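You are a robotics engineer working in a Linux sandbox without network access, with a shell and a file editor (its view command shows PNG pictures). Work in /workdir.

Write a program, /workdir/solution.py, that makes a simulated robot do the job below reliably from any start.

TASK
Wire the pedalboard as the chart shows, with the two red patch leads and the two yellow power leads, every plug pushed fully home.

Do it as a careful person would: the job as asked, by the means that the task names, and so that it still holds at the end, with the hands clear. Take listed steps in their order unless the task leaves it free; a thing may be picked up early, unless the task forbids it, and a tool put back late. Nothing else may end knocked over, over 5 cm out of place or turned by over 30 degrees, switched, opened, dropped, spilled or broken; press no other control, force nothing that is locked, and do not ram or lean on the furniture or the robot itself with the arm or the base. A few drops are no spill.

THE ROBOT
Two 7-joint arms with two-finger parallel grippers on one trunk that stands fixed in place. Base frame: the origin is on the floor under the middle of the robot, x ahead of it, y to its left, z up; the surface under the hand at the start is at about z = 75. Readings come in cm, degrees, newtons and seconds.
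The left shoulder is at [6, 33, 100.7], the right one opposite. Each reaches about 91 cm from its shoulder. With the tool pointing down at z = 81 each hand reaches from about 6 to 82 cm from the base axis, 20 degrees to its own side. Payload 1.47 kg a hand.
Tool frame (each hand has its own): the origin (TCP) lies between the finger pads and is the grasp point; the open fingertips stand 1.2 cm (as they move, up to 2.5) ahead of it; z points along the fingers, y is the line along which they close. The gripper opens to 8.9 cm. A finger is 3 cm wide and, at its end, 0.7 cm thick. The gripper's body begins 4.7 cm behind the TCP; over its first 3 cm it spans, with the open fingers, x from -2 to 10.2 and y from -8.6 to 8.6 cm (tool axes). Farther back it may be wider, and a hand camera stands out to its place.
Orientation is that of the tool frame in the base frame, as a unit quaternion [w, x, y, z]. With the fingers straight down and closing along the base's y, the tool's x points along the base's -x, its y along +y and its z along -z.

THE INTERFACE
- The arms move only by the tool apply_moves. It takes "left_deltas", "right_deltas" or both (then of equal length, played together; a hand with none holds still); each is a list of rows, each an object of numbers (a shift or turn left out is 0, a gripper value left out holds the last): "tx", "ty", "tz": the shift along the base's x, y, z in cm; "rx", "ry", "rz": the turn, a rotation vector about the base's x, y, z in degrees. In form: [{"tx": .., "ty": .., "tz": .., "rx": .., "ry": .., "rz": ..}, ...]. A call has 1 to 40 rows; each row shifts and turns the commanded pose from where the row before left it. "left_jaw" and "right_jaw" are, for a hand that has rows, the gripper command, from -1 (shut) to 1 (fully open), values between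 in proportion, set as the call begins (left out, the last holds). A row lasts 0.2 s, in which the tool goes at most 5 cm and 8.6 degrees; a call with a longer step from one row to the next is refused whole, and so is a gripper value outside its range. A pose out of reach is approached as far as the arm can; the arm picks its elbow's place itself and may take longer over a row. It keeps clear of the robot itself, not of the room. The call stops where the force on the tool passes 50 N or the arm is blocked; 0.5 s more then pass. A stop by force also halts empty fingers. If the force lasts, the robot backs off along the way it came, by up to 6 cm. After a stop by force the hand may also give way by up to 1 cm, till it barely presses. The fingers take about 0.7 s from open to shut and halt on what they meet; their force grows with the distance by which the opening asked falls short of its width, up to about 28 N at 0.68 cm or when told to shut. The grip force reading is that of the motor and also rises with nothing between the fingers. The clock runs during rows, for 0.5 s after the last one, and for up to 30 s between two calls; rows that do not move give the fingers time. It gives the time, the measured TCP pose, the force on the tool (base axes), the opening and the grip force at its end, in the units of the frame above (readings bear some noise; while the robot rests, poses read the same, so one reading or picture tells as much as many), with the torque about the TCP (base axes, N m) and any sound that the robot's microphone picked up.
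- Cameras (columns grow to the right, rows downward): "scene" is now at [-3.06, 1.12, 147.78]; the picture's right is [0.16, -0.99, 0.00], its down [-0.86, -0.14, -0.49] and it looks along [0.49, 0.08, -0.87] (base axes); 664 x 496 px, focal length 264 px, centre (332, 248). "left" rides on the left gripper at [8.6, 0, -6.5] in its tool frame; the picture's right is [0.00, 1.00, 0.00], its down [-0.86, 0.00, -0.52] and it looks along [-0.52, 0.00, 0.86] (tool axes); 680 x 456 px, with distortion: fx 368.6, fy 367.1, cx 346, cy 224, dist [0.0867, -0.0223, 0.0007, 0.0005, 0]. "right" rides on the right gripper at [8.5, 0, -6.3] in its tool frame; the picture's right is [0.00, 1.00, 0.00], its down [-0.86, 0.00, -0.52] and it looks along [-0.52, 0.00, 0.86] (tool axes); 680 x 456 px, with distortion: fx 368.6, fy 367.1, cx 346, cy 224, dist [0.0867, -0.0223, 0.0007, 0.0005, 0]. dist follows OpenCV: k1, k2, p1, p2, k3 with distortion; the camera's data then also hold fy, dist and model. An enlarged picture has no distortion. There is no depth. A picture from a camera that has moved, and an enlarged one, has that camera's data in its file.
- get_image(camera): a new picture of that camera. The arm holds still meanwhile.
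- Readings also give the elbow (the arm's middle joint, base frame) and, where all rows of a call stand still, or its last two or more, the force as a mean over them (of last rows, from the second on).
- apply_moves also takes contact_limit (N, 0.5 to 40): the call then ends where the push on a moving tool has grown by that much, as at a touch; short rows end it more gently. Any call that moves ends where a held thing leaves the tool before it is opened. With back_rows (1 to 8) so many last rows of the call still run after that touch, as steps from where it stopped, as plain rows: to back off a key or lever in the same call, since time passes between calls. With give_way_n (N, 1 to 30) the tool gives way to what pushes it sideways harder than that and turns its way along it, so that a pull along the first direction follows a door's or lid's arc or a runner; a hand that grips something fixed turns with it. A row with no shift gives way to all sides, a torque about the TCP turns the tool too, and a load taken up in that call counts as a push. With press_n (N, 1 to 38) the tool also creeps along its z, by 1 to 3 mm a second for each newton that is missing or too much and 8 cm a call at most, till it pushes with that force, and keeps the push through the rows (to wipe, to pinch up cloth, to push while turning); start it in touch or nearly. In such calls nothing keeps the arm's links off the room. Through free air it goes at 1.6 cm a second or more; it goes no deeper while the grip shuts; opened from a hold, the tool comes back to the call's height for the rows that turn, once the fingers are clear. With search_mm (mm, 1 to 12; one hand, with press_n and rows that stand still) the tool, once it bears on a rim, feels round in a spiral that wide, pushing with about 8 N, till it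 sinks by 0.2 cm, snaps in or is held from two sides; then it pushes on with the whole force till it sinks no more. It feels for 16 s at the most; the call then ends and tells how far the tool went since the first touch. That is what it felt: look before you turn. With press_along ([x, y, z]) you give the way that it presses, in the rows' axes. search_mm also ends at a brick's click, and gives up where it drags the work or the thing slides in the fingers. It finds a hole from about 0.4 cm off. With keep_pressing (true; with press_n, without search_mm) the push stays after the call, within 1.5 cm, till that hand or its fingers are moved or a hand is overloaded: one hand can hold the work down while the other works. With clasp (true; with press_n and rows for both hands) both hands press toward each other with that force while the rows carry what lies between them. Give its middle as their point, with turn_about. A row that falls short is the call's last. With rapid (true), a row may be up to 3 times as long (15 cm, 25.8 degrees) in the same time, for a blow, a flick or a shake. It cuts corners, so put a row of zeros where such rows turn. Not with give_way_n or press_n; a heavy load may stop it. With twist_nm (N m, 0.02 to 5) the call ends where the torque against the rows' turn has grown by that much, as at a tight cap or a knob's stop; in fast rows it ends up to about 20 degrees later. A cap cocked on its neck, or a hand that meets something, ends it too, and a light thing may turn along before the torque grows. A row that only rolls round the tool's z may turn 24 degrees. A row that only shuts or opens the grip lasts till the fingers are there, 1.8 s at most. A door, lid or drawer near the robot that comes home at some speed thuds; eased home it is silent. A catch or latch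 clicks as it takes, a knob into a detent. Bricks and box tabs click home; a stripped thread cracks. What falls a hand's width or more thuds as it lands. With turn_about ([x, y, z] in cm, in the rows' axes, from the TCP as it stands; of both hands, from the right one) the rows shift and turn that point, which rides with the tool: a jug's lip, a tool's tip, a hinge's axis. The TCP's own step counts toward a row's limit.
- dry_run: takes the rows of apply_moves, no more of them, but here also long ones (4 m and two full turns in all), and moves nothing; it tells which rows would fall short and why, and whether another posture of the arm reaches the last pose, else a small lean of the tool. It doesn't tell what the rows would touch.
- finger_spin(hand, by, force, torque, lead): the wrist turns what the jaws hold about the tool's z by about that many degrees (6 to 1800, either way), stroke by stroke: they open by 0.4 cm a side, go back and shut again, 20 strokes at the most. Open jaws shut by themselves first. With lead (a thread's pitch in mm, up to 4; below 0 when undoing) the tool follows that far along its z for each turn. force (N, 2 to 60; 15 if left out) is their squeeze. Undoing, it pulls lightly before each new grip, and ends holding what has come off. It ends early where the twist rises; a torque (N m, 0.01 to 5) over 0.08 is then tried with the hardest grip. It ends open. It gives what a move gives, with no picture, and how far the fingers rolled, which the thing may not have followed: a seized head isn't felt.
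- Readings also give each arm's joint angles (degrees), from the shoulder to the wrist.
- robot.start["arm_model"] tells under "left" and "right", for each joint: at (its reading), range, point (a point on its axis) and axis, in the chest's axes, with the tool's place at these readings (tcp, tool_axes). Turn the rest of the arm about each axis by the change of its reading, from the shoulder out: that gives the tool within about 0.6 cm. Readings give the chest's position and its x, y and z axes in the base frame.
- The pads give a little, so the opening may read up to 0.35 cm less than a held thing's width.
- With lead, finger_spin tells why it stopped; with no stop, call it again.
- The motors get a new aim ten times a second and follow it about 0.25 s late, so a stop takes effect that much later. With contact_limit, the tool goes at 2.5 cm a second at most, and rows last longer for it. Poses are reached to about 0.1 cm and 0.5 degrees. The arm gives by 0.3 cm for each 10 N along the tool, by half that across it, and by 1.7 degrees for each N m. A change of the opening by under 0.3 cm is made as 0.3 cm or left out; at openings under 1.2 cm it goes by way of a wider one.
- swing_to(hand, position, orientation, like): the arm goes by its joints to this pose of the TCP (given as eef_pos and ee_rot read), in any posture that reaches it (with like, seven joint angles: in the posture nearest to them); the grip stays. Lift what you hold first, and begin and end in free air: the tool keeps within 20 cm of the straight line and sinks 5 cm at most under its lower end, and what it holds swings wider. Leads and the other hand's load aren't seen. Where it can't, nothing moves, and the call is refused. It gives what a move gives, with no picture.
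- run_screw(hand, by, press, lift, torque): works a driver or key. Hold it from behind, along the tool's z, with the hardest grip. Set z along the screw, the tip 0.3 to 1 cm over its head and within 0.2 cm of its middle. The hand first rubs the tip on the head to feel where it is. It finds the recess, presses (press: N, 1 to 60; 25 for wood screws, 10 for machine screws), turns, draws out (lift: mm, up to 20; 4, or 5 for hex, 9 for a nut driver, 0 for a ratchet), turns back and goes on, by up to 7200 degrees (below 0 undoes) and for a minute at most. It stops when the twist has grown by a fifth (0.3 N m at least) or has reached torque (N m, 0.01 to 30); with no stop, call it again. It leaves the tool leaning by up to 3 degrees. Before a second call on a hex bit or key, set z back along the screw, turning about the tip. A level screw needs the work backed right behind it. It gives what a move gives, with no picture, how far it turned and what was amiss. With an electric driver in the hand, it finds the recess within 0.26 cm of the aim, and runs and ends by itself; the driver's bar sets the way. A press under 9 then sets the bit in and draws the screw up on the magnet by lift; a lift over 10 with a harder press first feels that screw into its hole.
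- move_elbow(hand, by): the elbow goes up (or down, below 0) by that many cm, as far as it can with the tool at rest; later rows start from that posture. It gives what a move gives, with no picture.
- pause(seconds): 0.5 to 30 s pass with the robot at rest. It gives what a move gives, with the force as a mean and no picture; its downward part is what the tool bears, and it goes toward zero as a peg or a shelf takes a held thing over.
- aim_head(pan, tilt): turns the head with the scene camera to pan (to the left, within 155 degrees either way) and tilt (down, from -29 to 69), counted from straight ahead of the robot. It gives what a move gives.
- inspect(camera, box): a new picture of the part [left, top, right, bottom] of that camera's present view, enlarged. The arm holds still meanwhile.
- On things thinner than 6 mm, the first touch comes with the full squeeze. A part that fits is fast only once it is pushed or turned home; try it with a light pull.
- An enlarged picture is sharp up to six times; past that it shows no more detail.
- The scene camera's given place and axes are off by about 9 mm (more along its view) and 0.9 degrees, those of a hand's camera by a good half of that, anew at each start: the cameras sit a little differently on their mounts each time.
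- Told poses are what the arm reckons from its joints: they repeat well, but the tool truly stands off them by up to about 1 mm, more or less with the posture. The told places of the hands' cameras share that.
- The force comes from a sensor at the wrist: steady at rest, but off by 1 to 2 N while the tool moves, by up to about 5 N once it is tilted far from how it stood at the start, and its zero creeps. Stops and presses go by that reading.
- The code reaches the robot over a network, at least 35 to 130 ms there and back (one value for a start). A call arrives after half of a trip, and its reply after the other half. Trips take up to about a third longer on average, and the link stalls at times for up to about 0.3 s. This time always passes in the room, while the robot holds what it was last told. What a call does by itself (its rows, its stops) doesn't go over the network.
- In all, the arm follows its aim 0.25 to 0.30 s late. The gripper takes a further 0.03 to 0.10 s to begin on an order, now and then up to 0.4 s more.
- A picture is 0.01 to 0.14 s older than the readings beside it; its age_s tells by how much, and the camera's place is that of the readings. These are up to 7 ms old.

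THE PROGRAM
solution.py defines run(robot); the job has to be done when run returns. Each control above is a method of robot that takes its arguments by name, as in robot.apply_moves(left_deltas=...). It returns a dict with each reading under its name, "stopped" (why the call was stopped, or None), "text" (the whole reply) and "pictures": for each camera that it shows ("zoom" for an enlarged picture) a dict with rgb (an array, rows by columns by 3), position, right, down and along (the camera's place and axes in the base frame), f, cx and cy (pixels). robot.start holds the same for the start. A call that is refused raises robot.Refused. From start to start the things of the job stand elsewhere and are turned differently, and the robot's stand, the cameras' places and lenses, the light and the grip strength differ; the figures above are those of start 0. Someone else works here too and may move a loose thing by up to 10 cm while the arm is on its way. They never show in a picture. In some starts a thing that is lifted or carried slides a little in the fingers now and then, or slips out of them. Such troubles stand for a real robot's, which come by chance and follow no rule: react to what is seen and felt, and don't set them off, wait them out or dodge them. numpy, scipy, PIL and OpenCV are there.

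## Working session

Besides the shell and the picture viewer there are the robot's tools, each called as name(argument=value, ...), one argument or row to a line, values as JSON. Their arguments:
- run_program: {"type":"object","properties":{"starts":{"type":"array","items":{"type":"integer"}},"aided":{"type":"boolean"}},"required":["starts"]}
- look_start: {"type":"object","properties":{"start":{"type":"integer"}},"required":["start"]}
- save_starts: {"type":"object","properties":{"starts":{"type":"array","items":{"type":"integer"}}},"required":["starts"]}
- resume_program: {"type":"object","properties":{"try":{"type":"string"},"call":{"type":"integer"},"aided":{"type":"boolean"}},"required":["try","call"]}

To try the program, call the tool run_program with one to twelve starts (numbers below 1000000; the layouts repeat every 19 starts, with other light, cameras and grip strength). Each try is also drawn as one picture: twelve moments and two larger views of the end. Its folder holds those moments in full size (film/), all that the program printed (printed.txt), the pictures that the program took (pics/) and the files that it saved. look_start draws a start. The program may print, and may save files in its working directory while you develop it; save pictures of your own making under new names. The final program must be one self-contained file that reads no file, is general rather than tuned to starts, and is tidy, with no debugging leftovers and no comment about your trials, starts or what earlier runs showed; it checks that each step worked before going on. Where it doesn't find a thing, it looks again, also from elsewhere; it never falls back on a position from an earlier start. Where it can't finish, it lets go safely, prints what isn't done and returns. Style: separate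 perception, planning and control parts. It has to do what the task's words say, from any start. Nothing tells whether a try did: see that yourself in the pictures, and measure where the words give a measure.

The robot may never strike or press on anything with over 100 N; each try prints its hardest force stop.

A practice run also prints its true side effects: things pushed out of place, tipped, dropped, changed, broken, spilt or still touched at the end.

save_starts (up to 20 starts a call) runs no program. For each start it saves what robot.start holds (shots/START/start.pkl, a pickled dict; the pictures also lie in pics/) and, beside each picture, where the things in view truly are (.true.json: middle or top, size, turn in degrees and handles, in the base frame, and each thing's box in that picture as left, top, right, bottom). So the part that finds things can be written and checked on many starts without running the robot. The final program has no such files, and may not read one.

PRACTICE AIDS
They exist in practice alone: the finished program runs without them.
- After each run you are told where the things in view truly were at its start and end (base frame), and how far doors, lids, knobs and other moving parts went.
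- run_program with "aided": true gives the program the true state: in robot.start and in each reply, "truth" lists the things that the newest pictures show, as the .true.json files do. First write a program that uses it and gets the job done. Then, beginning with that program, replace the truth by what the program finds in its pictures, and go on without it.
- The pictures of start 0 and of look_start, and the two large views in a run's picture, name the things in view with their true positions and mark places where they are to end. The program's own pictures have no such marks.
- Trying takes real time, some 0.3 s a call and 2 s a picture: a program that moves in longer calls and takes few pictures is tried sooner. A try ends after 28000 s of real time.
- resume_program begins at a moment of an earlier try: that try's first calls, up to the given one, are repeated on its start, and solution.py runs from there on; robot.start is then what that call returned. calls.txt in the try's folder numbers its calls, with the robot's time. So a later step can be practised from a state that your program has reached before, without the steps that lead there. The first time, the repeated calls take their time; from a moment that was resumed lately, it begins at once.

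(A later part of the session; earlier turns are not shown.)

```bash
cd /workdir && sed -n 925,1290p solution.py
```

```text
# Planning: which plug next, with which hand, and by which way
#
# The cables are springy and the plugs roll. A short red lead is wired one end after the other.
# A long yellow one would whip about, so it is hung up and then held by both its plugs.
# ======================================================================================

SHOULDERS = {hand: np.array([6.0, 33.0 * SIDE[hand], 100.7]) for hand in HANDS}
EASY_YAW = {hand: -40.0 * SIDE[hand] for hand in HANDS}      # the middle of a wrist's range
PARKED = {hand: Pose(np.array([30.0, 48.0 * SIDE[hand], 108.0]), -70.0 * SIDE[hand])
          for hand in HANDS}
PARKED_JOINTS = [15.0, -47.0, -29.0, 130.0, -21.0, 92.0, -77.0]      # with the elbow drawn back
HOVER_HEIGHT = 13.5       # of the TCP: the fingertips pass over the knobs
CARRY_HEIGHT = 18.0       # of the TCP: a held lead's cable passes over the others
LOW_TIPS = 0.1            # height of the fingertips in a grasp on the table
HIGH_TIPS = 0.45          # the same where they have to shut above a cable
FIRM_OVERLAP = 0.2        # by which they have to reach past a plug's axis to hold it well
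STAND_OFF = 1.5           # between a plug's tip and its socket before it goes in
HANG = np.array([0.0, 7.0, 36.0])      # from the far plug of a hanging lead to the left hand

# Points on the hand, with the fingers nearly shut: toward the camera, across, above the tips.
HAND_POINTS = np.array(
    [(x, side * y, h)
     for h, depth, y in ((0, 1.5, 2.1), (3, 1.6, 3.3), (5, 2.0, 4.3), (7.2, 2.0, 4.7))
     for x in (-depth, 0, depth) for side in (-1, -0.5, 0, 0.5, 1)]
    + [(x, y, 7.4) for x in (4, 6, 8, 10.3) for y in (-2.6, 0, 2.6)])


@dataclass
class Grasp:
    """A hand's pose on a lead's plug or, without one, on its cable; and the fingers' opening.

    A grasp is `backward` where the plug's tip points away from the hand's camera. The fingers
    come down `ahead` of the pose, toward the plug's tip (below 0: behind it), and slide to it.
    """
    lead: Lead
    plug: Plug
    hand: str
    pose: Pose
    opening: float
    backward: bool
    cost: float
    ahead: float = 0.0

    @property
    def socket(self):
        return self.plug and self.plug.socket


@dataclass
class Step:
    """Take hold of a lead, carry it along `way`, and put each hand's plug into its socket.

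    Without sockets the way ends on the table; without a way the plug is only pushed on in its
    socket. `spot` is where the way is to leave the lead's other plug.
    """
    grasp: Grasp
    way: list
    cost: float
    sockets: dict = None
    spot: np.ndarray = None


# ---- poses ----

def hover_pose(board, pose, height=HOVER_HEIGHT):
    return pose.at_height(board.table + height)


def grasp_pose(point, yaw, tips):
    """The pose with the fingers round a point and their tips at the level `tips`."""
    return Pose(np.r_[point[:2], tips + FINGER_REACH], yaw)


def grip_point(plug):
    return plug.at(plug.kind.barrel - GRIP_SETBACK)


def plug_in_hand(plug, pose):
    """A plug in the frame of the tool that has shut on it, centred between the pads."""
    neck, axis = (plug.neck - pose.position) @ pose.axes, plug.axis @ pose.axes
    return Plug(plug.kind, neck * [1, 0, 1], unit(axis * [1, 0, 1]))


def free_length(held):
    """How far the tip of a held plug stands out past the fingers."""
    corners = [(FINGER_HALF_WIDTH * np.sign(held.axis[0]), 0, z) for z in (1.0, FINGER_REACH)]
    return ((held.tip - corners) @ held.axis).min()


def aimed_pose(board, hand, held, socket, distance=STAND_OFF):
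    """The tool pose that points a held plug straight at a socket, its tip that far from it.

    At a far socket the hand leans toward its shoulder, which only rolls the plug. It tilts over
    the board no further than keeps it off the knobs.
    """
    facing, hole = np.sign(held.axis[0]), board.socket(socket)
    yaw = EASY_YAW[hand] + wrap(board.yaw + 90 * (1 - facing) - EASY_YAW[hand])
    lean = -25.0 * facing * SIDE[hand] * ramp(gap(hole, SHOULDERS[hand]), 65, 75)
    pose = Pose(np.zeros(3), yaw, facing * max(np.degrees(np.arcsin(held.axis[2])), -12.0), lean)
    return pose.shifted(hole - distance * board.inward - pose.place(held).tip)


def viewing_pose(target, yaw, tilt, distance):
    """The tool pose from which the hand's camera looks at a point from that distance."""
    axes = Pose(target, yaw, tilt).axes
    return Pose(target - axes @ (distance * CAMERA_AXES[2] + CAMERA), yaw, tilt)


def watching_pose(board, hand, socket):
    """The pose from which a hand sees a socket and the plug before it from the side."""
    side = SIDE[hand]
    pose = Pose(board.at(18.0, SOCKETS[socket][0] + 28.5 * side, SOCKET_HEIGHT + 19.0),
                board.yaw + 90 * side, -20.0)
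    return pose.shifted(-pose.axes @ CAMERA)


def calibration_pose(board, hand, number):
    """One of six poses from which a hand's camera sees the sockets from different sides."""
    along, turn, tilt, distance = ((0, 0, -25, 30), (0, 0, -22, 19), (3, 45, -15, 20),
                                   (3, -15, -15, 20), (-5, 0, -2, 24), (0, 25, -30, 24))[number]
    side = SIDE[hand]
    middle = np.clip(10 * side - board.y / 2, -16, 16)
    return viewing_pose(board.at(0, middle + along * side, SOCKET_HEIGHT),
                        board.yaw + (turn - 180) * side, tilt, distance)


def overview_pose(board, hand):
    """The pose from which a hand's camera sees the table before the board."""
    return viewing_pose(board.at(5.0, 11.0 * SIDE[hand]), board.yaw - 180 * SIDE[hand], 0.0, 48.0)


def way_between(board, start, goal):
    """Back from the board, up, across and down again."""
    back = start.shifted(-board.inward * max(0.0, 5.5 - board.local(start.position)[0]))
    return [back] + [hover_pose(board, pose, CARRY_HEIGHT) for pose in (back, goal)] + [goal]


# ---- what an arm can reach, and where the fingers have room ----

def reach_strain(hand, places):
    """How hard places are to reach with the fingers down: 0 at ease, 1 at about the limit."""
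    distance = gap(places, SHOULDERS[hand])
    furthest = np.interp(places[..., 2], (85, 105, 120), (71, 64, 52))
    return np.maximum(np.maximum((distance - furthest + 14) / 14, (32 - distance) / 10), 0)


def reach_cost(hand, places):
    effort = reach_strain(hand, places)
    return 3 * effort ** 2 + 25 * ramp(effort, 0.8, 1.1)


def strain(hand, pose):
    """How awkward a pose is for an arm and its wrist, on the same scale."""
    below_wrist = pose.position - 25.0 * pose.axes[:, 2] * [1, 1, 0]
    return max(reach_strain(hand, below_wrist), (abs(pose.yaw - EASY_YAW[hand]) - 110) / 55)


def wrist_poses(point, yaw, tips):
    """The hands and poses in reach that lay the fingers along a line, also the other way round."""
    for hand, halves in itertools.product(HANDS, range(-2, 3)):
        pose = grasp_pose(point, wrap(yaw) + 180.0 * halves, tips)
        if strain(hand, pose) < 1.2:
            yield hand, pose, halves % 2 == 1


def board_clearance(survey, pose):
    """Least distance between a hand that stands on the table and the board with its plugs."""
    points = (pose.position - UP * FINGER_REACH + HAND_POINTS[:, :1] * heading(pose.yaw)
              + HAND_POINTS[:, 1:2] * heading(pose.yaw + 90) + HAND_POINTS[:, 2:] * UP)
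    u, v, h = survey.board.local(points).T
    least = np.maximum(u - 0.3, abs(v) - BOARD_HALF_LENGTH).min()
    for name in survey.proud:
        place, kind = SOCKETS[name]
        outside = [u - kind.barrel - kind.boot, abs(v - place) - kind.radius,
                   h - SOCKET_HEIGHT - kind.radius]
        least = min(least, np.max(outside, axis=0).min())
    return least


def lead_chain(lead):
    """Points along a whole lead, from tip to tip, with their radii."""
    kind = lead.kind
    along = np.arange(-kind.boot, kind.barrel + kind.shaft, 0.4)
    radii = np.where((along < 0) | (along > kind.barrel), kind.shaft_radius, kind.radius)
    ends = [np.c_[plug.at(along), radii] for plug in lead.plugs]
    cable = np.c_[lead.cable, np.full(len(lead.cable), kind.cable_radius)]
    return np.concatenate([end[::-1] for end in ends[:1]] + [cable] + ends[1:])


def clutter(survey, without=None, near=None, spare=0.0):
    """Points on all leads, with their radii; left out are a lead, or its part round a point.

    The height of a cable in the air isn't seen, so it counts twice along the line of sight.
    """
    parts, table = [np.zeros((0, 4))], survey.board.table
    for lead in survey.leads:
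        chain = lead_chain(lead)
        if lead is without:
            if near is None:
                continue
            run = np.r_[0, np.cumsum(gap(chain[1:], chain[:-1]))]
            nearest = np.linalg.norm(chain[:, :3] - near, axis=1).argmin()
            chain = chain[abs(run - run[nearest]) > spare]
        aloft = chain[(chain[:, 2] > table + 0.4) & (chain[:, 3] < 0.25)]
        higher = np.minimum(aloft[:, 2:3] + 3, table + SOCKET_HEIGHT)
        parts += [chain, np.c_[survey.view.onto(aloft[:, :3], higher), aloft[:, 3]]]
    return np.concatenate(parts)


def loose_plugs(survey, without):
    """The middles of the plugs that lie on the table, but for those of one lead."""
    return np.reshape([grip_point(plug) for lead in survey.leads if lead is not without
                       for plug in lead.plugs if not plug.socket], (-1, 3))


def nearest_gap(places, things):
    return np.min(gap(places[..., None, :], things), axis=-1, initial=9.0)


def finger_room(things, point, yaw, opening, tips):
    """Least distance between things and the patch that the fingers come down on and sweep."""
    things = things[things[:, 2] + things[:, 3] > tips]
    offsets = things[:, :3] - point
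    along = abs(offsets @ heading(yaw)) - FINGER_HALF_WIDTH
    across = abs(offsets @ heading(yaw + 90)) - opening / 2 - FINGER_THICKNESS
    outside = np.hypot(np.maximum(along, 0), np.maximum(across, 0))
    return np.min(outside + np.minimum(np.maximum(along, across), 0) - things[:, 3], initial=5.0)


def ground_cost(survey, things, places):
    """What it costs to have a plug lie at each of these places: 0 in the clear."""
    u, v, _ = np.moveaxis(survey.board.local(places), -1, 0)
    room = nearest_gap(places, things)
    return (12 * ramp(room, 3.6, 1.6) + 3 * ramp(room, 8.0, 3.0) + ramp(u, 13, 9)
            + 12 * ramp(u, 8, 4) + 12 * ramp(abs(v), 22, 30)
            + 8 * ramp(survey.table.inland(places), 6.0, 2.0))


def open_ground(survey, things):
    """Places before the board, and the cost of having a plug at each."""
    places = survey.board.at(*(grid.ravel() for grid in np.mgrid[10:25.0, -26:26.0]))
    return places, ground_cost(survey, things, places)


# ---- grasps ----

def standing_grasps(survey, lead, plug, point, yaw, tips, opening, ahead, cost):
    """The grasps with the fingers at a place on the table that keep the hand off the board."""
    grasps = []
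    for hand, pose, backward in wrist_poses(point, yaw, survey.board.table + tips):
        margin = min(board_clearance(survey, pose.shifted(by * heading(yaw))) for by in {0, ahead})
        if margin > 0.4:
            extra = 2 * ramp(margin, 1.5, 0.4) + 3 * strain(hand, pose) ** 2
            grasps.append(Grasp(lead, plug, hand, pose, opening, backward, cost + extra, ahead))
    return grasps


def straight_run(lead, plug):
    """How far from the place of its grip a plug's own lead keeps to its axis."""
    cable = lead.cable_from(plug)
    astray = abs((cable - plug.neck) @ heading(yaw_of(plug.axis) + 90)) > 0.45
    return max(gap(cable[astray.argmax()], grip_point(plug)), plug.kind.shaft + GRIP_SETBACK + 0.5)


def plug_grasps(survey, lead, plug):
    """The ways to take a plug by its barrel, on the table or in its socket.

    In a tight place a finger comes down close beside it, and may roll a neighbour aside a little.
    Or it comes down further off and slides up, wedging aside a cable or the lead's other plug.
    """
    kind, point, yaw = plug.kind, grip_point(plug), yaw_of(plug.axis)
    things = clutter(survey, lead, point, straight_run(lead, plug))
    things, fits = things[gap(things, point) < 11], []
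    if plug.socket:
        tips, opening = SOCKET_HEIGHT - kind.radius - 0.2, 2 * kind.radius + 1.0
        room = finger_room(things, point, yaw, opening, survey.board.table + tips)
        return [Grasp(lead, plug, hand, pose, opening, backward,
                      6 * ramp(room, 0.3, -0.5) + 3 * strain(hand, pose) ** 2)
                for hand, pose, backward in wrist_poses(point, yaw, survey.board.table + tips)]
    landings = [(LOW_TIPS, 0.0), (min(HIGH_TIPS, kind.radius - 0.11), 0.0)]
    bulky = things[(things[:, 3] > 0.25) | (things[:, 2] > survey.board.table + 0.4)]
    if finger_room(bulky, point, yaw, 2 * kind.radius + 2.0, survey.board.table) > 0:
        landings += [(LOW_TIPS, ahead) for ahead in (2.0, 4.0, 6.0)]
    elif any(gap(other.neck, plug.neck) < 2.5 and other.axis @ plug.axis > 0.7
             for other in lead.plugs if other is not plug):
        landings += [(LOW_TIPS, ahead) for ahead in (-2.0, -4.0, -6.0, -8.0)]
    for (tips, ahead), left, right in itertools.product(landings, *[(0.7, 0.4, 0.15)] * 2):
        middle = point + (left - right) / 2 * heading(yaw + 90)
        opening = 2 * kind.radius + left + right
        room = finger_room(things, middle + ahead * plug.axis, yaw, opening,
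                           survey.board.table + tips)
        cost = (2 * ramp(room, 1.0, 0.2) + 6 * ramp(room, 0.2, -0.2) + 2 * (tips > LOW_TIPS)
                + (1.5 + abs(ahead) / 2) * sum(ramp(np.array([left, right]), 0.7, 0.15) ** 2)
                + 2 * bool(ahead) + 0.2 * abs(ahead))
        if room > -0.2:
            weak = tips > kind.radius - FIRM_OVERLAP
            fits.append((cost + 12 * weak, (middle, yaw, tips, opening, ahead, cost)))
    return fits and standing_grasps(survey, lead, plug, *min(fits, key=lambda fit: fit[0])[1])


def firm(grasp):
    """Whether the fingertips reach far enough down a plug's sides to carry it high."""
    return grasp.pose.position[2] - FINGER_REACH < grasp.plug.neck[2] - FIRM_OVERLAP


def free_plugs(survey, lead):
    return [plug for plug in lead.plugs if any(map(firm, plug_grasps(survey, lead, plug)))]


def pinches(survey, lead, index):
    """The ways to pinch a lead's cable at one of its points, which is enough to drag it."""
    point, yaw = lead.cable[index], yaw_of(lead.cable[index + 2] - lead.cable[index - 2])
    room = finger_room(clutter(survey, lead, point, 4.0), point, yaw, 1.4, survey.board.table)
    if room < 0 or survey.table.inland(point) < 1.5:
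        return []
    return standing_grasps(survey, lead, None, point, yaw, 0.0, 1.4, 0.0, 3 + 4 * ramp(room, 1, 0))


def start_pose(board, grasp):
    """Where a hand's way begins: on the table, or before the socket that it has drawn from."""
    way_out = bool(grasp.socket) * (STAND_OFF + grasp.lead.kind.shaft)
    return grasp.pose.shifted(-way_out * board.inward)


# ---- steps that wire a lead ----

def winding(lead, plug):
    """How far a lead turns in all, from its other end to this plug's tip (left is positive)."""
    path = np.r_[lead.cable_from(plug)[::-1], [plug.tip]]
    return wrap(np.diff(yaw_of(np.diff(path, axis=0)))).sum()


def aimings(survey, lead, plug, socket):
    """The grasps that can bring a plug before a socket, each with the pose there and a cost."""
    for grasp in plug_grasps(survey, lead, plug):
        aimed = aimed_pose(survey.board, grasp.hand, plug_in_hand(plug, grasp.pose), socket)
        effort = strain(grasp.hand, aimed.shifted(survey.board.inward * (STAND_OFF + 2)))
        if effort < 1.3:
            yield grasp, aimed, (grasp.cost + 3 * grasp.backward + 3 * effort ** 2
                                 + 0.1 * abs(aimed.lean) + gap(plug.neck, aimed.position) / 15)


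def finishes(survey, lead, plug, socket):
    """The ways to put in the loose plug of a lead whose other end is in."""
    for grasp, aimed, cost in aimings(survey, lead, plug, socket):
        twisted = abs(winding(lead, plug) + aimed.yaw - grasp.pose.yaw) > 360
        way = way_between(survey.board, grasp.pose, aimed)
        yield Step(grasp, way, cost + 3 * twisted, {grasp.hand: socket})


def landing_cost(survey, lead, socket, curl):
    """How bad the place is that a short lead's free plug swings to when the other one goes in.

    `curl` is the side to which the cable then bends away from the socket.
    """
    board, things, place = survey.board, clutter(survey, lead), SOCKETS[socket][0]
    rests = [board.at(12.4 + u, place + 13.6 * curl + v) for u in (-1, 0, 1) for v in (-1, 0, 1)]
    room = np.array([[finger_room(things, rest, board.yaw + 72 * curl, 2.4, board.table + tips)
                      for tips in (LOW_TIPS, HIGH_TIPS)] for rest in rests])
    cable = board.at(np.linspace(17, 13, 4), place + np.linspace(2, 11, 4) * curl)
    return (ramp(room, 0.4, -0.6).mean(0) @ (6, 12)
            + 7 * ramp(nearest_gap(cable, loose_plugs(survey, lead)).min(), 3.2, 1.8))


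def layings(survey, lead, plug, socket, mate):
    """The ways to begin a short lead: hang it up, let its free plug down aside, and plug it in."""
```

```bash
cd /workdir && sed -n 1290,1740p solution.py
```

```text
    """The ways to begin a short lead: hang it up, let its free plug down aside, and plug it in."""
    board, turning, costs = survey.board, winding(lead, plug), {}
    for curl in (1, -1):
        crossed = curl * (SOCKETS[mate][0] - SOCKETS[socket][0]) < 0
        costs[curl] = (landing_cost(survey, lead, socket, curl) + 2.5 * crossed
                       + 12 * ramp(curl * turning, 0, -120))
    for (grasp, aimed, cost), curl in itertools.product(aimings(survey, lead, plug, socket), costs):
        spot = board.at(12.0, SOCKETS[socket][0] + 19 * curl)
        top = replace(aimed, position=spot + 9.0 * board.inward + 32.5 * UP)
        way = [hover_pose(board, start_pose(board, grasp), 24.0), top, top.shifted(-4 * UP),
               aimed.shifted(3 * UP), aimed]
        yield Step(grasp, way, cost + costs[curl] + 3 * strain(grasp.hand, top) ** 2,
                   {grasp.hand: socket}, spot)


def lifted_pose(board, pose):
    return replace(hover_pose(board, pose, CARRY_HEIGHT), tilt=0.0, lean=0.0)


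def way_out(survey, grasp):
    """How a hand first gets its lead out from under wired ones, low over the table; and a cost."""
    board, start, chain = survey.board, start_pose(survey.board, grasp), lead_chain(grasp.lead)
    loops = [other.cable for other in survey.leads if other.sockets and other is not grasp.lead]
    above = [loop for loop in loops if nearest_gap(chain, loop).min() < 0.6]
    if grasp.socket or not above:
        return [start], 0.0
    length = 7.0 + np.max((start.position - np.concatenate(above)) @ board.inward, initial=-7.0)
    way = [start.shifted(2.5 * UP - out * board.inward) for out in (0, length)]
    track = np.linspace(way[0].position, way[1].position)
    return ([start], 14.0) if nearest_gap(track, np.concatenate(loops)).min() < 1.2 else (way, 2.0)


def hanging_place(board, hand):
    """Where a long lead's far plug is to hang from a hand: ahead of the robot, over the table."""
    x, _, z = board.at(19.0, 0.0, 18.6)
    return np.array([x, 4.0 * SIDE[hand], z])


def hanging_pose(board, hand, held):
    """The pose in which a hand holds a long lead clear of the table, its plug pointing outward."""
    side, facing = SIDE[hand], np.sign(held.axis[0])
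    return Pose(hanging_place(board, hand) + HANG * [1, side, 1],
                90.0 * side * facing, -35.0 * facing)


def hanging_way(board, grasp, start):
    top = hanging_pose(board, grasp.hand, plug_in_hand(grasp.plug, grasp.pose))
    lifted = lifted_pose(board, start)
    return [lifted, lifted.shifted((top.position - lifted.position) * [0.3, 0.3, 0.65]), top]


def catching_pose(hand, plug, short=0.0):
    """The pose with the fingers round a hanging plug from the side, or that much short of it.

    They follow the plug's slant as far as the wrist stays well above the table.
    """
    yaw = 75.0 * SIDE[hand]
    slant = np.degrees(np.arctan2(plug.axis @ heading(yaw), -plug.axis[2]))
    pose = Pose(plug.at(0.3), yaw, -90.0 + np.clip(slant, -10.0, 35.0))
    return pose.shifted(short * heading(yaw) - (FINGER_REACH - 1.1) * pose.axes[:, 2])


def waiting_pose(hand, place, short):
    """The same for a plug that would hang straight down from a place."""
    return catching_pose(hand, Plug(POWER, place, -UP), short)


def spread_pose(hand, pose, place):
    """The pose, fingers down again, in which a hand holds its end of a lead caught at a place."""
    return Pose(place + [0.0, 13.0 * SIDE[hand], 2.0], pose.yaw)


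def tangle(survey, lead):
    """How many loose leads lie on or under this one."""
    return sum(nearest_gap(lead_chain(lead), lead_chain(other)).min() < 0.8
               for other in survey.leads if other is not lead and not other.sockets)


def two_handed(survey, lead, plug, link):
    """The ways to begin a long lead at this plug, for both hands to wire it together.

    It ends up as a plain loop where the hand takes the end that curls toward its own side.
    """
    sockets = dict(zip(HANDS, sorted(link, key=lambda name: -SOCKETS[name][0])))
    for grasp in plug_grasps(survey, lead, plug):
        way, cost = way_out(survey, grasp)
        way += hanging_way(survey.board, grasp, way[-1])
        cost += (grasp.cost + 4 * grasp.backward + 8 * tangle(survey, lead)
                 + 3 * ramp(SIDE[grasp.hand] * winding(lead, plug), 0, 120)
                 + 30 * (not firm(grasp)) + 3 * ramp(survey.table.inland(plug.neck), 8, 2)
                 + reach_cost(grasp.hand, way[-2].position))
        yield Step(grasp, way, cost, sockets, hanging_place(survey.board, grasp.hand))


def span(link):
    return abs(SOCKETS[link[0]][0] - SOCKETS[link[1]][0])


def loop_ground(board, link):
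    """Points of the table that a link's lead will hang over."""
    (left, kind), (right, _) = SOCKETS[link[0]], SOCKETS[link[1]]
    reach = 4 + np.sqrt(kind.cable ** 2 - span(link) ** 2) / 2
    across = np.linspace(left, right, int(span(link)))
    return board.at(*np.meshgrid(np.arange(4, reach), across)).reshape(-1, 3)


def open_links(survey, links):
    """The links that no lead makes yet."""
    return [link for link in links
            if not any(set(lead.sockets) == set(link) for lead in survey.leads)]


def wait_cost(link, todo):
    """Short links come first, so that the long leads come to lie on top; above all the red."""
    low, high = sorted(SOCKETS[name][0] for name in link)
    return sum(16.0 if SOCKETS[other[0]][1] is JACK and low < SOCKETS[other[0]][0] < high else 3.0
               for other in todo if span(other) < span(link) - 1)


def haul_cost(survey, lead, link, todo):
    """What it costs in carrying to give that link to this lead rather than to the other one."""
    def haul(lead, link):
        return gap(lead.cable.mean(0), sum(map(survey.board.socket, link)) / 2) ** 2 / 100

    costs = [haul(lead, link) + haul(other, second) - haul(lead, second) - haul(other, link)
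             for other in survey.leads if other is not lead and other.kind is lead.kind
             for second in todo if second != link and SOCKETS[second[0]][1] is lead.kind]
    return np.clip(max(costs, default=0.0), 0, 8)


def burial_cost(survey, lead, link):
    """What it costs that this link's lead will hang over others that have yet to be taken.

    A red loop stays in the air, so it does no harm to a yellow lead that keeps a plug free.
    """
    ground, cost = loop_ground(survey.board, link), 0.0
    for other in survey.leads:
        if other is lead or other.sockets:
            continue
        if lead.kind is POWER:
            cost += 24 * ramp(nearest_gap(lead_chain(other), ground), 1.5, 0.5).mean() ** 0.5
        if other.kind is POWER:
            plugs = free_plugs(survey, other) or other.plugs
            cost += 18 * ramp(max(nearest_gap(grip_point(plug), ground) for plug in plugs), 3, 2)
    return cost


def wiring_steps(survey, links):
    """Steps that finish a lead, begin one, or begin a begun one anew, each with an extra cost."""
    todo, begun = open_links(survey, links), any(len(lead.sockets) == 1 for lead in survey.leads)
    for lead, link in itertools.product(survey.leads, todo):
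        if (SOCKETS[link[0]][1] is not lead.kind or len(lead.sockets) == 2
                or any(name in survey.proud and name not in lead.sockets for name in link)):
            continue
        choice = (wait_cost(link, todo) + haul_cost(survey, lead, link, todo)
                  + burial_cost(survey, lead, link))
        orders = (link, link[::-1])
        for plug in lead.plugs:
            extra = choice + (9 if plug.socket else 25 * begun)
            if lead.sockets and not plug.socket:
                extra, steps = 0, [step for socket, mate in orders if mate in lead.sockets
                                   for step in finishes(survey, lead, plug, socket)]
            elif lead.kind is POWER:
                steps = two_handed(survey, lead, plug, link)
            else:
                steps = [step for order in orders for step in layings(survey, lead, plug, *order)]
            yield from ((step, extra) for step in steps)


# ---- steps that clear the way ----

def outline(lead):
    """Five places along a lead: its plugs, and its cable at each quarter between them."""
    places = lead.cable[np.linspace(0, len(lead.cable) - 1, 5).astype(int)]
    places[[0, -1][:len(lead.plugs)]] = [grip_point(plug) for plug in lead.plugs]
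    return places


def dragged(lead, point, moves):
    """A lead's outline after each of these straight moves of a hand that holds it at a point.

    What lies near the hand goes with it, and the rest trails as a chain of rods does.
    """
    before, held = outline(lead), 4 * gap(lead.cable, point).argmin() / (len(lead.cable) - 1)
    after = np.tile(before, (len(moves), 1, 1))
    for share, k in itertools.product(np.linspace(0, 1, 9), np.argsort(abs(np.arange(5) - held))):
        if abs(k - held) < 0.8:
            after[:, k] = before[k] + share * moves
        else:
            leader = k + int(np.sign(held - k))
            rod = gap(before[k], before[leader]) * unit(after[:, k] - after[:, leader])
            after[:, k] = after[:, leader] + rod
    return after


def lying_cost(survey, lead, things, outlines):
    """What it costs to have a lead dragged into each of these outlines: 0 in the clear.

    One plug has to be fit to take; neither may stray over the table's edge or onto other leads.
    """
    plugs, travel = outlines[:, [0, -1]], gap(outlines, outline(lead))
    other_legs = np.linspace(outlines[:, [-1, 0]], outlines[:, [-2, 1]], 6)
    crowding = 12 * ramp(gap(plugs, other_legs).min(0), 3.6, 1.6)
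    stray = 0.2 * travel + 3 * ramp(travel, 0.3, 2.0)
    falling = ramp(survey.table.inland(outlines) - stray, 2.0, -1.0) * ramp(travel, 0.3, 2.0)
    shoving = ramp(nearest_gap(outlines, clutter(survey, lead)[::2]), 2.5, 1.0)
    return ((ground_cost(survey, things, plugs) + crowding)[:, :len(lead.plugs)].min(1)
            + falling @ (25, 5, 5, 5, 25) + 3 * (shoving * ramp(travel, 1, 4)).sum(1)
            + 3 * tangle(survey, lead) * np.minimum(travel.mean(1), 6)
            + 12 * ramp(survey.board.local(outlines)[..., 0].min(1), 3.5, 1.0))


def drags(survey, lead, reserved):
    """The ways to drag a loose lead low over the table, clear of all else and of `reserved`.

    A lead that is held by its cable may spring open, so that is done well off the table's edge.
    Nor is one moved toward an edge that it lies near, as it may roll on by itself.
    """
    things = clutter(survey, lead)[::2, :3]
    bearings, lengths = np.meshgrid(np.arange(0.0, 360.0, 15.0), (2, 3, 4, 6, 8, 10, 12, 15))
    moves = (heading(bearings) * lengths[..., None]).reshape(-1, 3)
    inland = survey.table.inland(outline(lead) + np.r_[[np.zeros(3)], moves][:, None]).min(1)
    brink = 25 * ramp(inland[1:], 4.0, 2.0) * ramp(inland[0] - inland[1:], 0.0, 1.0)
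    holds = ([plug_grasps(survey, lead, plug) for plug in lead.plugs]
             + [pinches(survey, lead, index) for index in range(6, len(lead.cable) - 6, 4)])
    for grasps in filter(None, holds):
        grasp = min(grasps, key=lambda each: each.cost)
        start = grasp.pose.shifted(0.3 * UP)
        ends = start.position + moves
        track = np.linspace(start.position, ends, 7)[2:]
        costs = (lying_cost(survey, lead, np.r_[things, reserved],
                            dragged(lead, start.position, moves))
                 + 0.3 * lengths.ravel() + 6 * ramp(nearest_gap(track, things), 3.0, 1.0).max(0)
                 + 20 * ramp(survey.table.inland(ends), 4 if grasp.plug else 11, 2)
                 + 20 * ramp(abs(survey.board.local(ends)[:, 1]), 25, 33)
                 + brink + reach_cost(grasp.hand, ends))
        end = start.shifted(moves[costs.argmin()])
        if board_clearance(survey, end) > 0.4:
            yield Step(grasp, [start, end], costs.min() + grasp.cost)


def lies_well(survey, lead, reserved):
    """Whether a loose lead has a plug that can be taken, also once `reserved` is taken up."""
    return any(nearest_gap(grip_point(plug), reserved) > 3.0 for plug in free_plugs(survey, lead))


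def blocked_plugs(survey, lead):
    """The red plugs on the table that can't be taken only because this lead lies in the way."""
    without = replace(survey, leads=[other for other in survey.leads if other is not lead])
    return [plug for other in without.leads if other.kind is JACK for plug in other.plugs
            if not any(plug_grasps(survey, other, end) for end in other.plugs if not end.socket)
            and not plug.socket and plug_grasps(without, other, plug)]


def clearing_steps(survey, links):
    """Steps that drag a loose lead which lies badly or is in the way, each with an extra cost."""
    todo, begun = open_links(survey, links), any(len(lead.sockets) == 1 for lead in survey.leads)
    for lead in survey.leads:
        if lead.sockets or not any(SOCKETS[link[0]][1] is lead.kind for link in todo):
            continue
        blocked = [grip_point(plug) for plug in blocked_plugs(survey, lead)]
        loops = [point for link in todo if SOCKETS[link[0]][1] is JACK and lead.kind is POWER
                 for point in loop_ground(survey.board, link)]
        reserved = np.reshape(blocked + loops, (-1, 3))
        extra = 3 if blocked else (3 + 14 * begun + 4 * tangle(survey, lead)
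                                   + 25 * lies_well(survey, lead, reserved))
        yield from ((step, extra) for step in drags(survey, lead, reserved))


def touching_pose(survey):
    """A hand and a pose with its fingertips on the barest part of the table."""
    places, _ = open_ground(survey, clutter(survey))
    room = np.minimum(nearest_gap(places, clutter(survey)), survey.table.inland(places))
    place = places[room.argmax()]
    hand = min(HANDS, key=lambda hand: reach_strain(hand, place))
    return hand, grasp_pose(place, PARKED[hand].yaw, survey.board.table)


def resting_way(survey, lead, pose, anchors):
    """The way on which a hand lays its plug on clear table, with slack to the lead's held ends."""
    places, costs = open_ground(survey, clutter(survey, lead))
    for anchor in anchors:
        costs += 3 * np.maximum(gap(places, anchor) - 0.75 * lead.kind.cable, 0)
    place = places[(costs + 0.4 * gap(places, pose.position)).argmin()]
    return way_between(survey.board, pose, grasp_pose(place, pose.yaw, survey.board.table + 0.4))


# ---- the choice ----

def repeat_cost(step, old):
    """What a step costs on top for being like one that has been taken and has led back here."""
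    new_pose, old_pose = step.grasp.pose, old.grasp.pose
    same_place = gap(new_pose.position, old_pose.position) < 1.5
    same_hold = step.grasp.hand == old.grasp.hand and abs(new_pose.yaw - old_pose.yaw) < 30
    if step.way and step.grasp.socket:
        return 3 * (old.spot is not None and gap(step.spot, old.spot) < 5) + same_place * same_hold
    return 3 * same_place * (1 + same_hold) + 2 * (not step.sockets and not old.sockets)


def next_steps(survey, links, unseated, taken):
    """All steps that may help now, best first; `unseated` are sockets whose plugs aren't home."""
    options = [(Step(grasp, [], grasp.cost, {grasp.hand: plug.socket}), -20)
               for lead in survey.leads for plug in lead.plugs if plug.socket in unseated
               for grasp in plug_grasps(survey, lead, plug)]
    options += [*wiring_steps(survey, links), *clearing_steps(survey, links)]
    steps = [replace(step, cost=step.cost + extra + sum(repeat_cost(step, old) for old in taken))
             for step, extra in options]
    return sorted(steps, key=lambda step: step.cost)


# ======================================================================================
# Control: the arms, the cameras and the steps of the job
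# ======================================================================================

MOST_STEPS = 26           # the job takes six where nothing is in the way
BACK_OFF = 0.08           # by which fingertips rise off what they have touched


class Trouble(Exception):
    """A step didn't go as planned; the job goes on from a fresh look at the table."""


class Arms:
    """Moves the two hands and keeps their last readings."""

    def __init__(self, robot):
        self.robot = robot
        self.reading = robot.start
        self.troubles = (Trouble, robot.Refused)

    def pose(self, hand):
        w, x, y, z = self.reading[f"{hand}_ee_rot"]
        turn = Rotation.from_quat([x, y, z, w]) * Rotation.from_euler("x", 180, degrees=True)
        yaw, lean, tilt = turn.as_euler("ZXY", degrees=True)
        return Pose(np.array(self.reading[f"{hand}_eef_pos"], float),
                    EASY_YAW[hand] + wrap(yaw - EASY_YAW[hand]), -tilt, lean)

    def force(self, hand):
        return np.array(self.reading[f"{hand}_contact_force"], float)

    def width(self, hand):
        return self.reading[f"{hand}_gripper_width"]

    def rows(self, ways, shift, turn):
        """Rows that take each hand through its poses, in step, each within `shift` and `turn`."""
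        paths = np.array([[np.r_[pose.position, pose.yaw, pose.tilt, pose.lean]
                           for pose in (self.pose(hand), *way)] for hand, way in ways.items()])
        legs = np.diff(paths, axis=1)
        counts = np.maximum(np.linalg.norm(legs[..., :3], axis=-1) / shift,
                            abs(legs[..., 3:]).sum(-1) / turn).max(0).astype(int) + 1
        rows = {}
        for hand, path in zip(ways, paths):
            stops = [np.linspace(*leg, endpoint=False) for leg in zip(path, path[1:], counts)]
            poses = [Pose(stop[:3], *stop[3:]) for stop in np.concatenate(stops + [path[[-1, -1]]])]
            rows[hand] = [self.row(b.position - a.position,
                                   Rotation.from_matrix(b.axes @ a.axes.T).as_rotvec(degrees=True))
                          for a, b in zip(poses, poses[1:])]
        return rows

    @staticmethod
    def row(shift=(0, 0, 0), spin=(0, 0, 0)):
        return dict(zip(("tx", "ty", "tz", "rx", "ry", "rz"), map(float, np.r_[shift, spin])))

    def play(self, rows, **options):
        """Run each hand's rows; a stop on the way is trouble."""
        for first in range(0, max(map(len, rows.values())), 40):
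            self.reading = self.robot.apply_moves(
                **{f"{hand}_deltas": each[first:first + 40] for hand, each in rows.items()},
                **options)
            if self.reading["stopped"]:
                raise Trouble(self.reading["stopped"])

    def move(self, hand, *poses, speed=20.0, **options):
        self.play(self.rows({hand: poses}, speed / 5, 8.0), **options)

    def nudge(self, hand, shift):
        self.play({hand: [self.row(shift)]})

    def settle(self, hand, pose, **options):
        """Go to a pose and work off what the arm falls short of it."""
        for _ in range(4):
            self.move(hand, pose, speed=10.0, **options)
            now = self.pose(hand)
            miss = np.linalg.norm(now.position - pose.position)
            if miss < 0.07 and abs(now.yaw - pose.yaw) < 0.7:
                return
        if miss > 0.3:
            raise Trouble(f"{hand} hand doesn't reach its place")

    def carry(self, ways):
        """Move slowly, stopping at a tug, and check that the fingers still hold what they held."""
        widths = {hand: self.width(hand) for hand in ways}
        self.play(self.rows(ways, 2.0, 8.0), contact_limit=8)
        if any(self.width(hand) < width - 0.3 for hand, width in widths.items()):
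            raise Trouble("a hand has lost its hold")

    def search(self, hand, direction):
        """Feel round for a hole with the tip of what the hand holds."""
        self.reading = self.robot.apply_moves(
            **{f"{hand}_deltas": [self.row()] * 2}, press_n=9, search_mm=8,
            press_along=[float(c) for c in direction])

    def set_fingers(self, hand, width):
        jaw = float(np.clip(2 * width / 8.9 - 1, -1, 1))
        self.play({hand: [self.row()] * 3}, **{f"{hand}_jaw": jaw})

    def reaches(self, hand, poses):
        rows = self.rows({hand: poses}, 20.0, 60.0)[hand]
        try:
            return "every row is in reach" in self.robot.dry_run(**{f"{hand}_deltas": rows})["text"]
        except self.robot.Refused:
            return False

    def park(self, hand):
        """Take an empty hand up and out of the head's view, the arm always in the same posture."""
        now = self.pose(hand)
        if np.linalg.norm(now.position - PARKED[hand].position) > 1:
            self.move(hand, now.at_height(max(now.position[2], TABLE_Z + 18)), PARKED[hand])
        if abs(np.subtract(self.reading[f"{hand}_joint angles"], PARKED_JOINTS)).max() > 36:
            self.reading = self.robot.swing_to(
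                hand=hand, position=list(self.reading[f"{hand}_eef_pos"]),
                orientation=list(self.reading[f"{hand}_ee_rot"]), like=PARKED_JOINTS)


class Eyes:
    """Takes the pictures and keeps what they have shown of the board and the cameras' mounts."""

    def __init__(self, arms):
        self.arms, self.robot = arms, arms.robot
        self.mounts = {camera: NO_MOUNT for camera in HANDS + ("scene",)}
        self.latest = {}         # each camera's last whole picture
        self.board = None

    def look(self, camera):
        self.latest[camera] = self.robot.get_image(camera=camera)["pictures"][camera]
        return View(self.latest[camera], self.mounts[camera])

    def lens(self, camera):
        """The geometry of a camera where it stands now."""
        picture = dict(self.latest[camera])
        if camera in HANDS:
            pose = self.arms.pose(camera)
            picture.update(zip(("right", "down", "along"), CAMERA_AXES @ pose.axes.T),
                           position=pose.position + pose.axes @ CAMERA)
        return View(picture, self.mounts[camera])

    def zoom(self, camera, points):
        """An enlarged view of the part of a camera's picture that holds the points."""
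        reply = self.robot.inspect(camera=camera, box=self.lens(camera).box(points))
        return View(reply["pictures"]["zoom"], self.mounts[camera])
```

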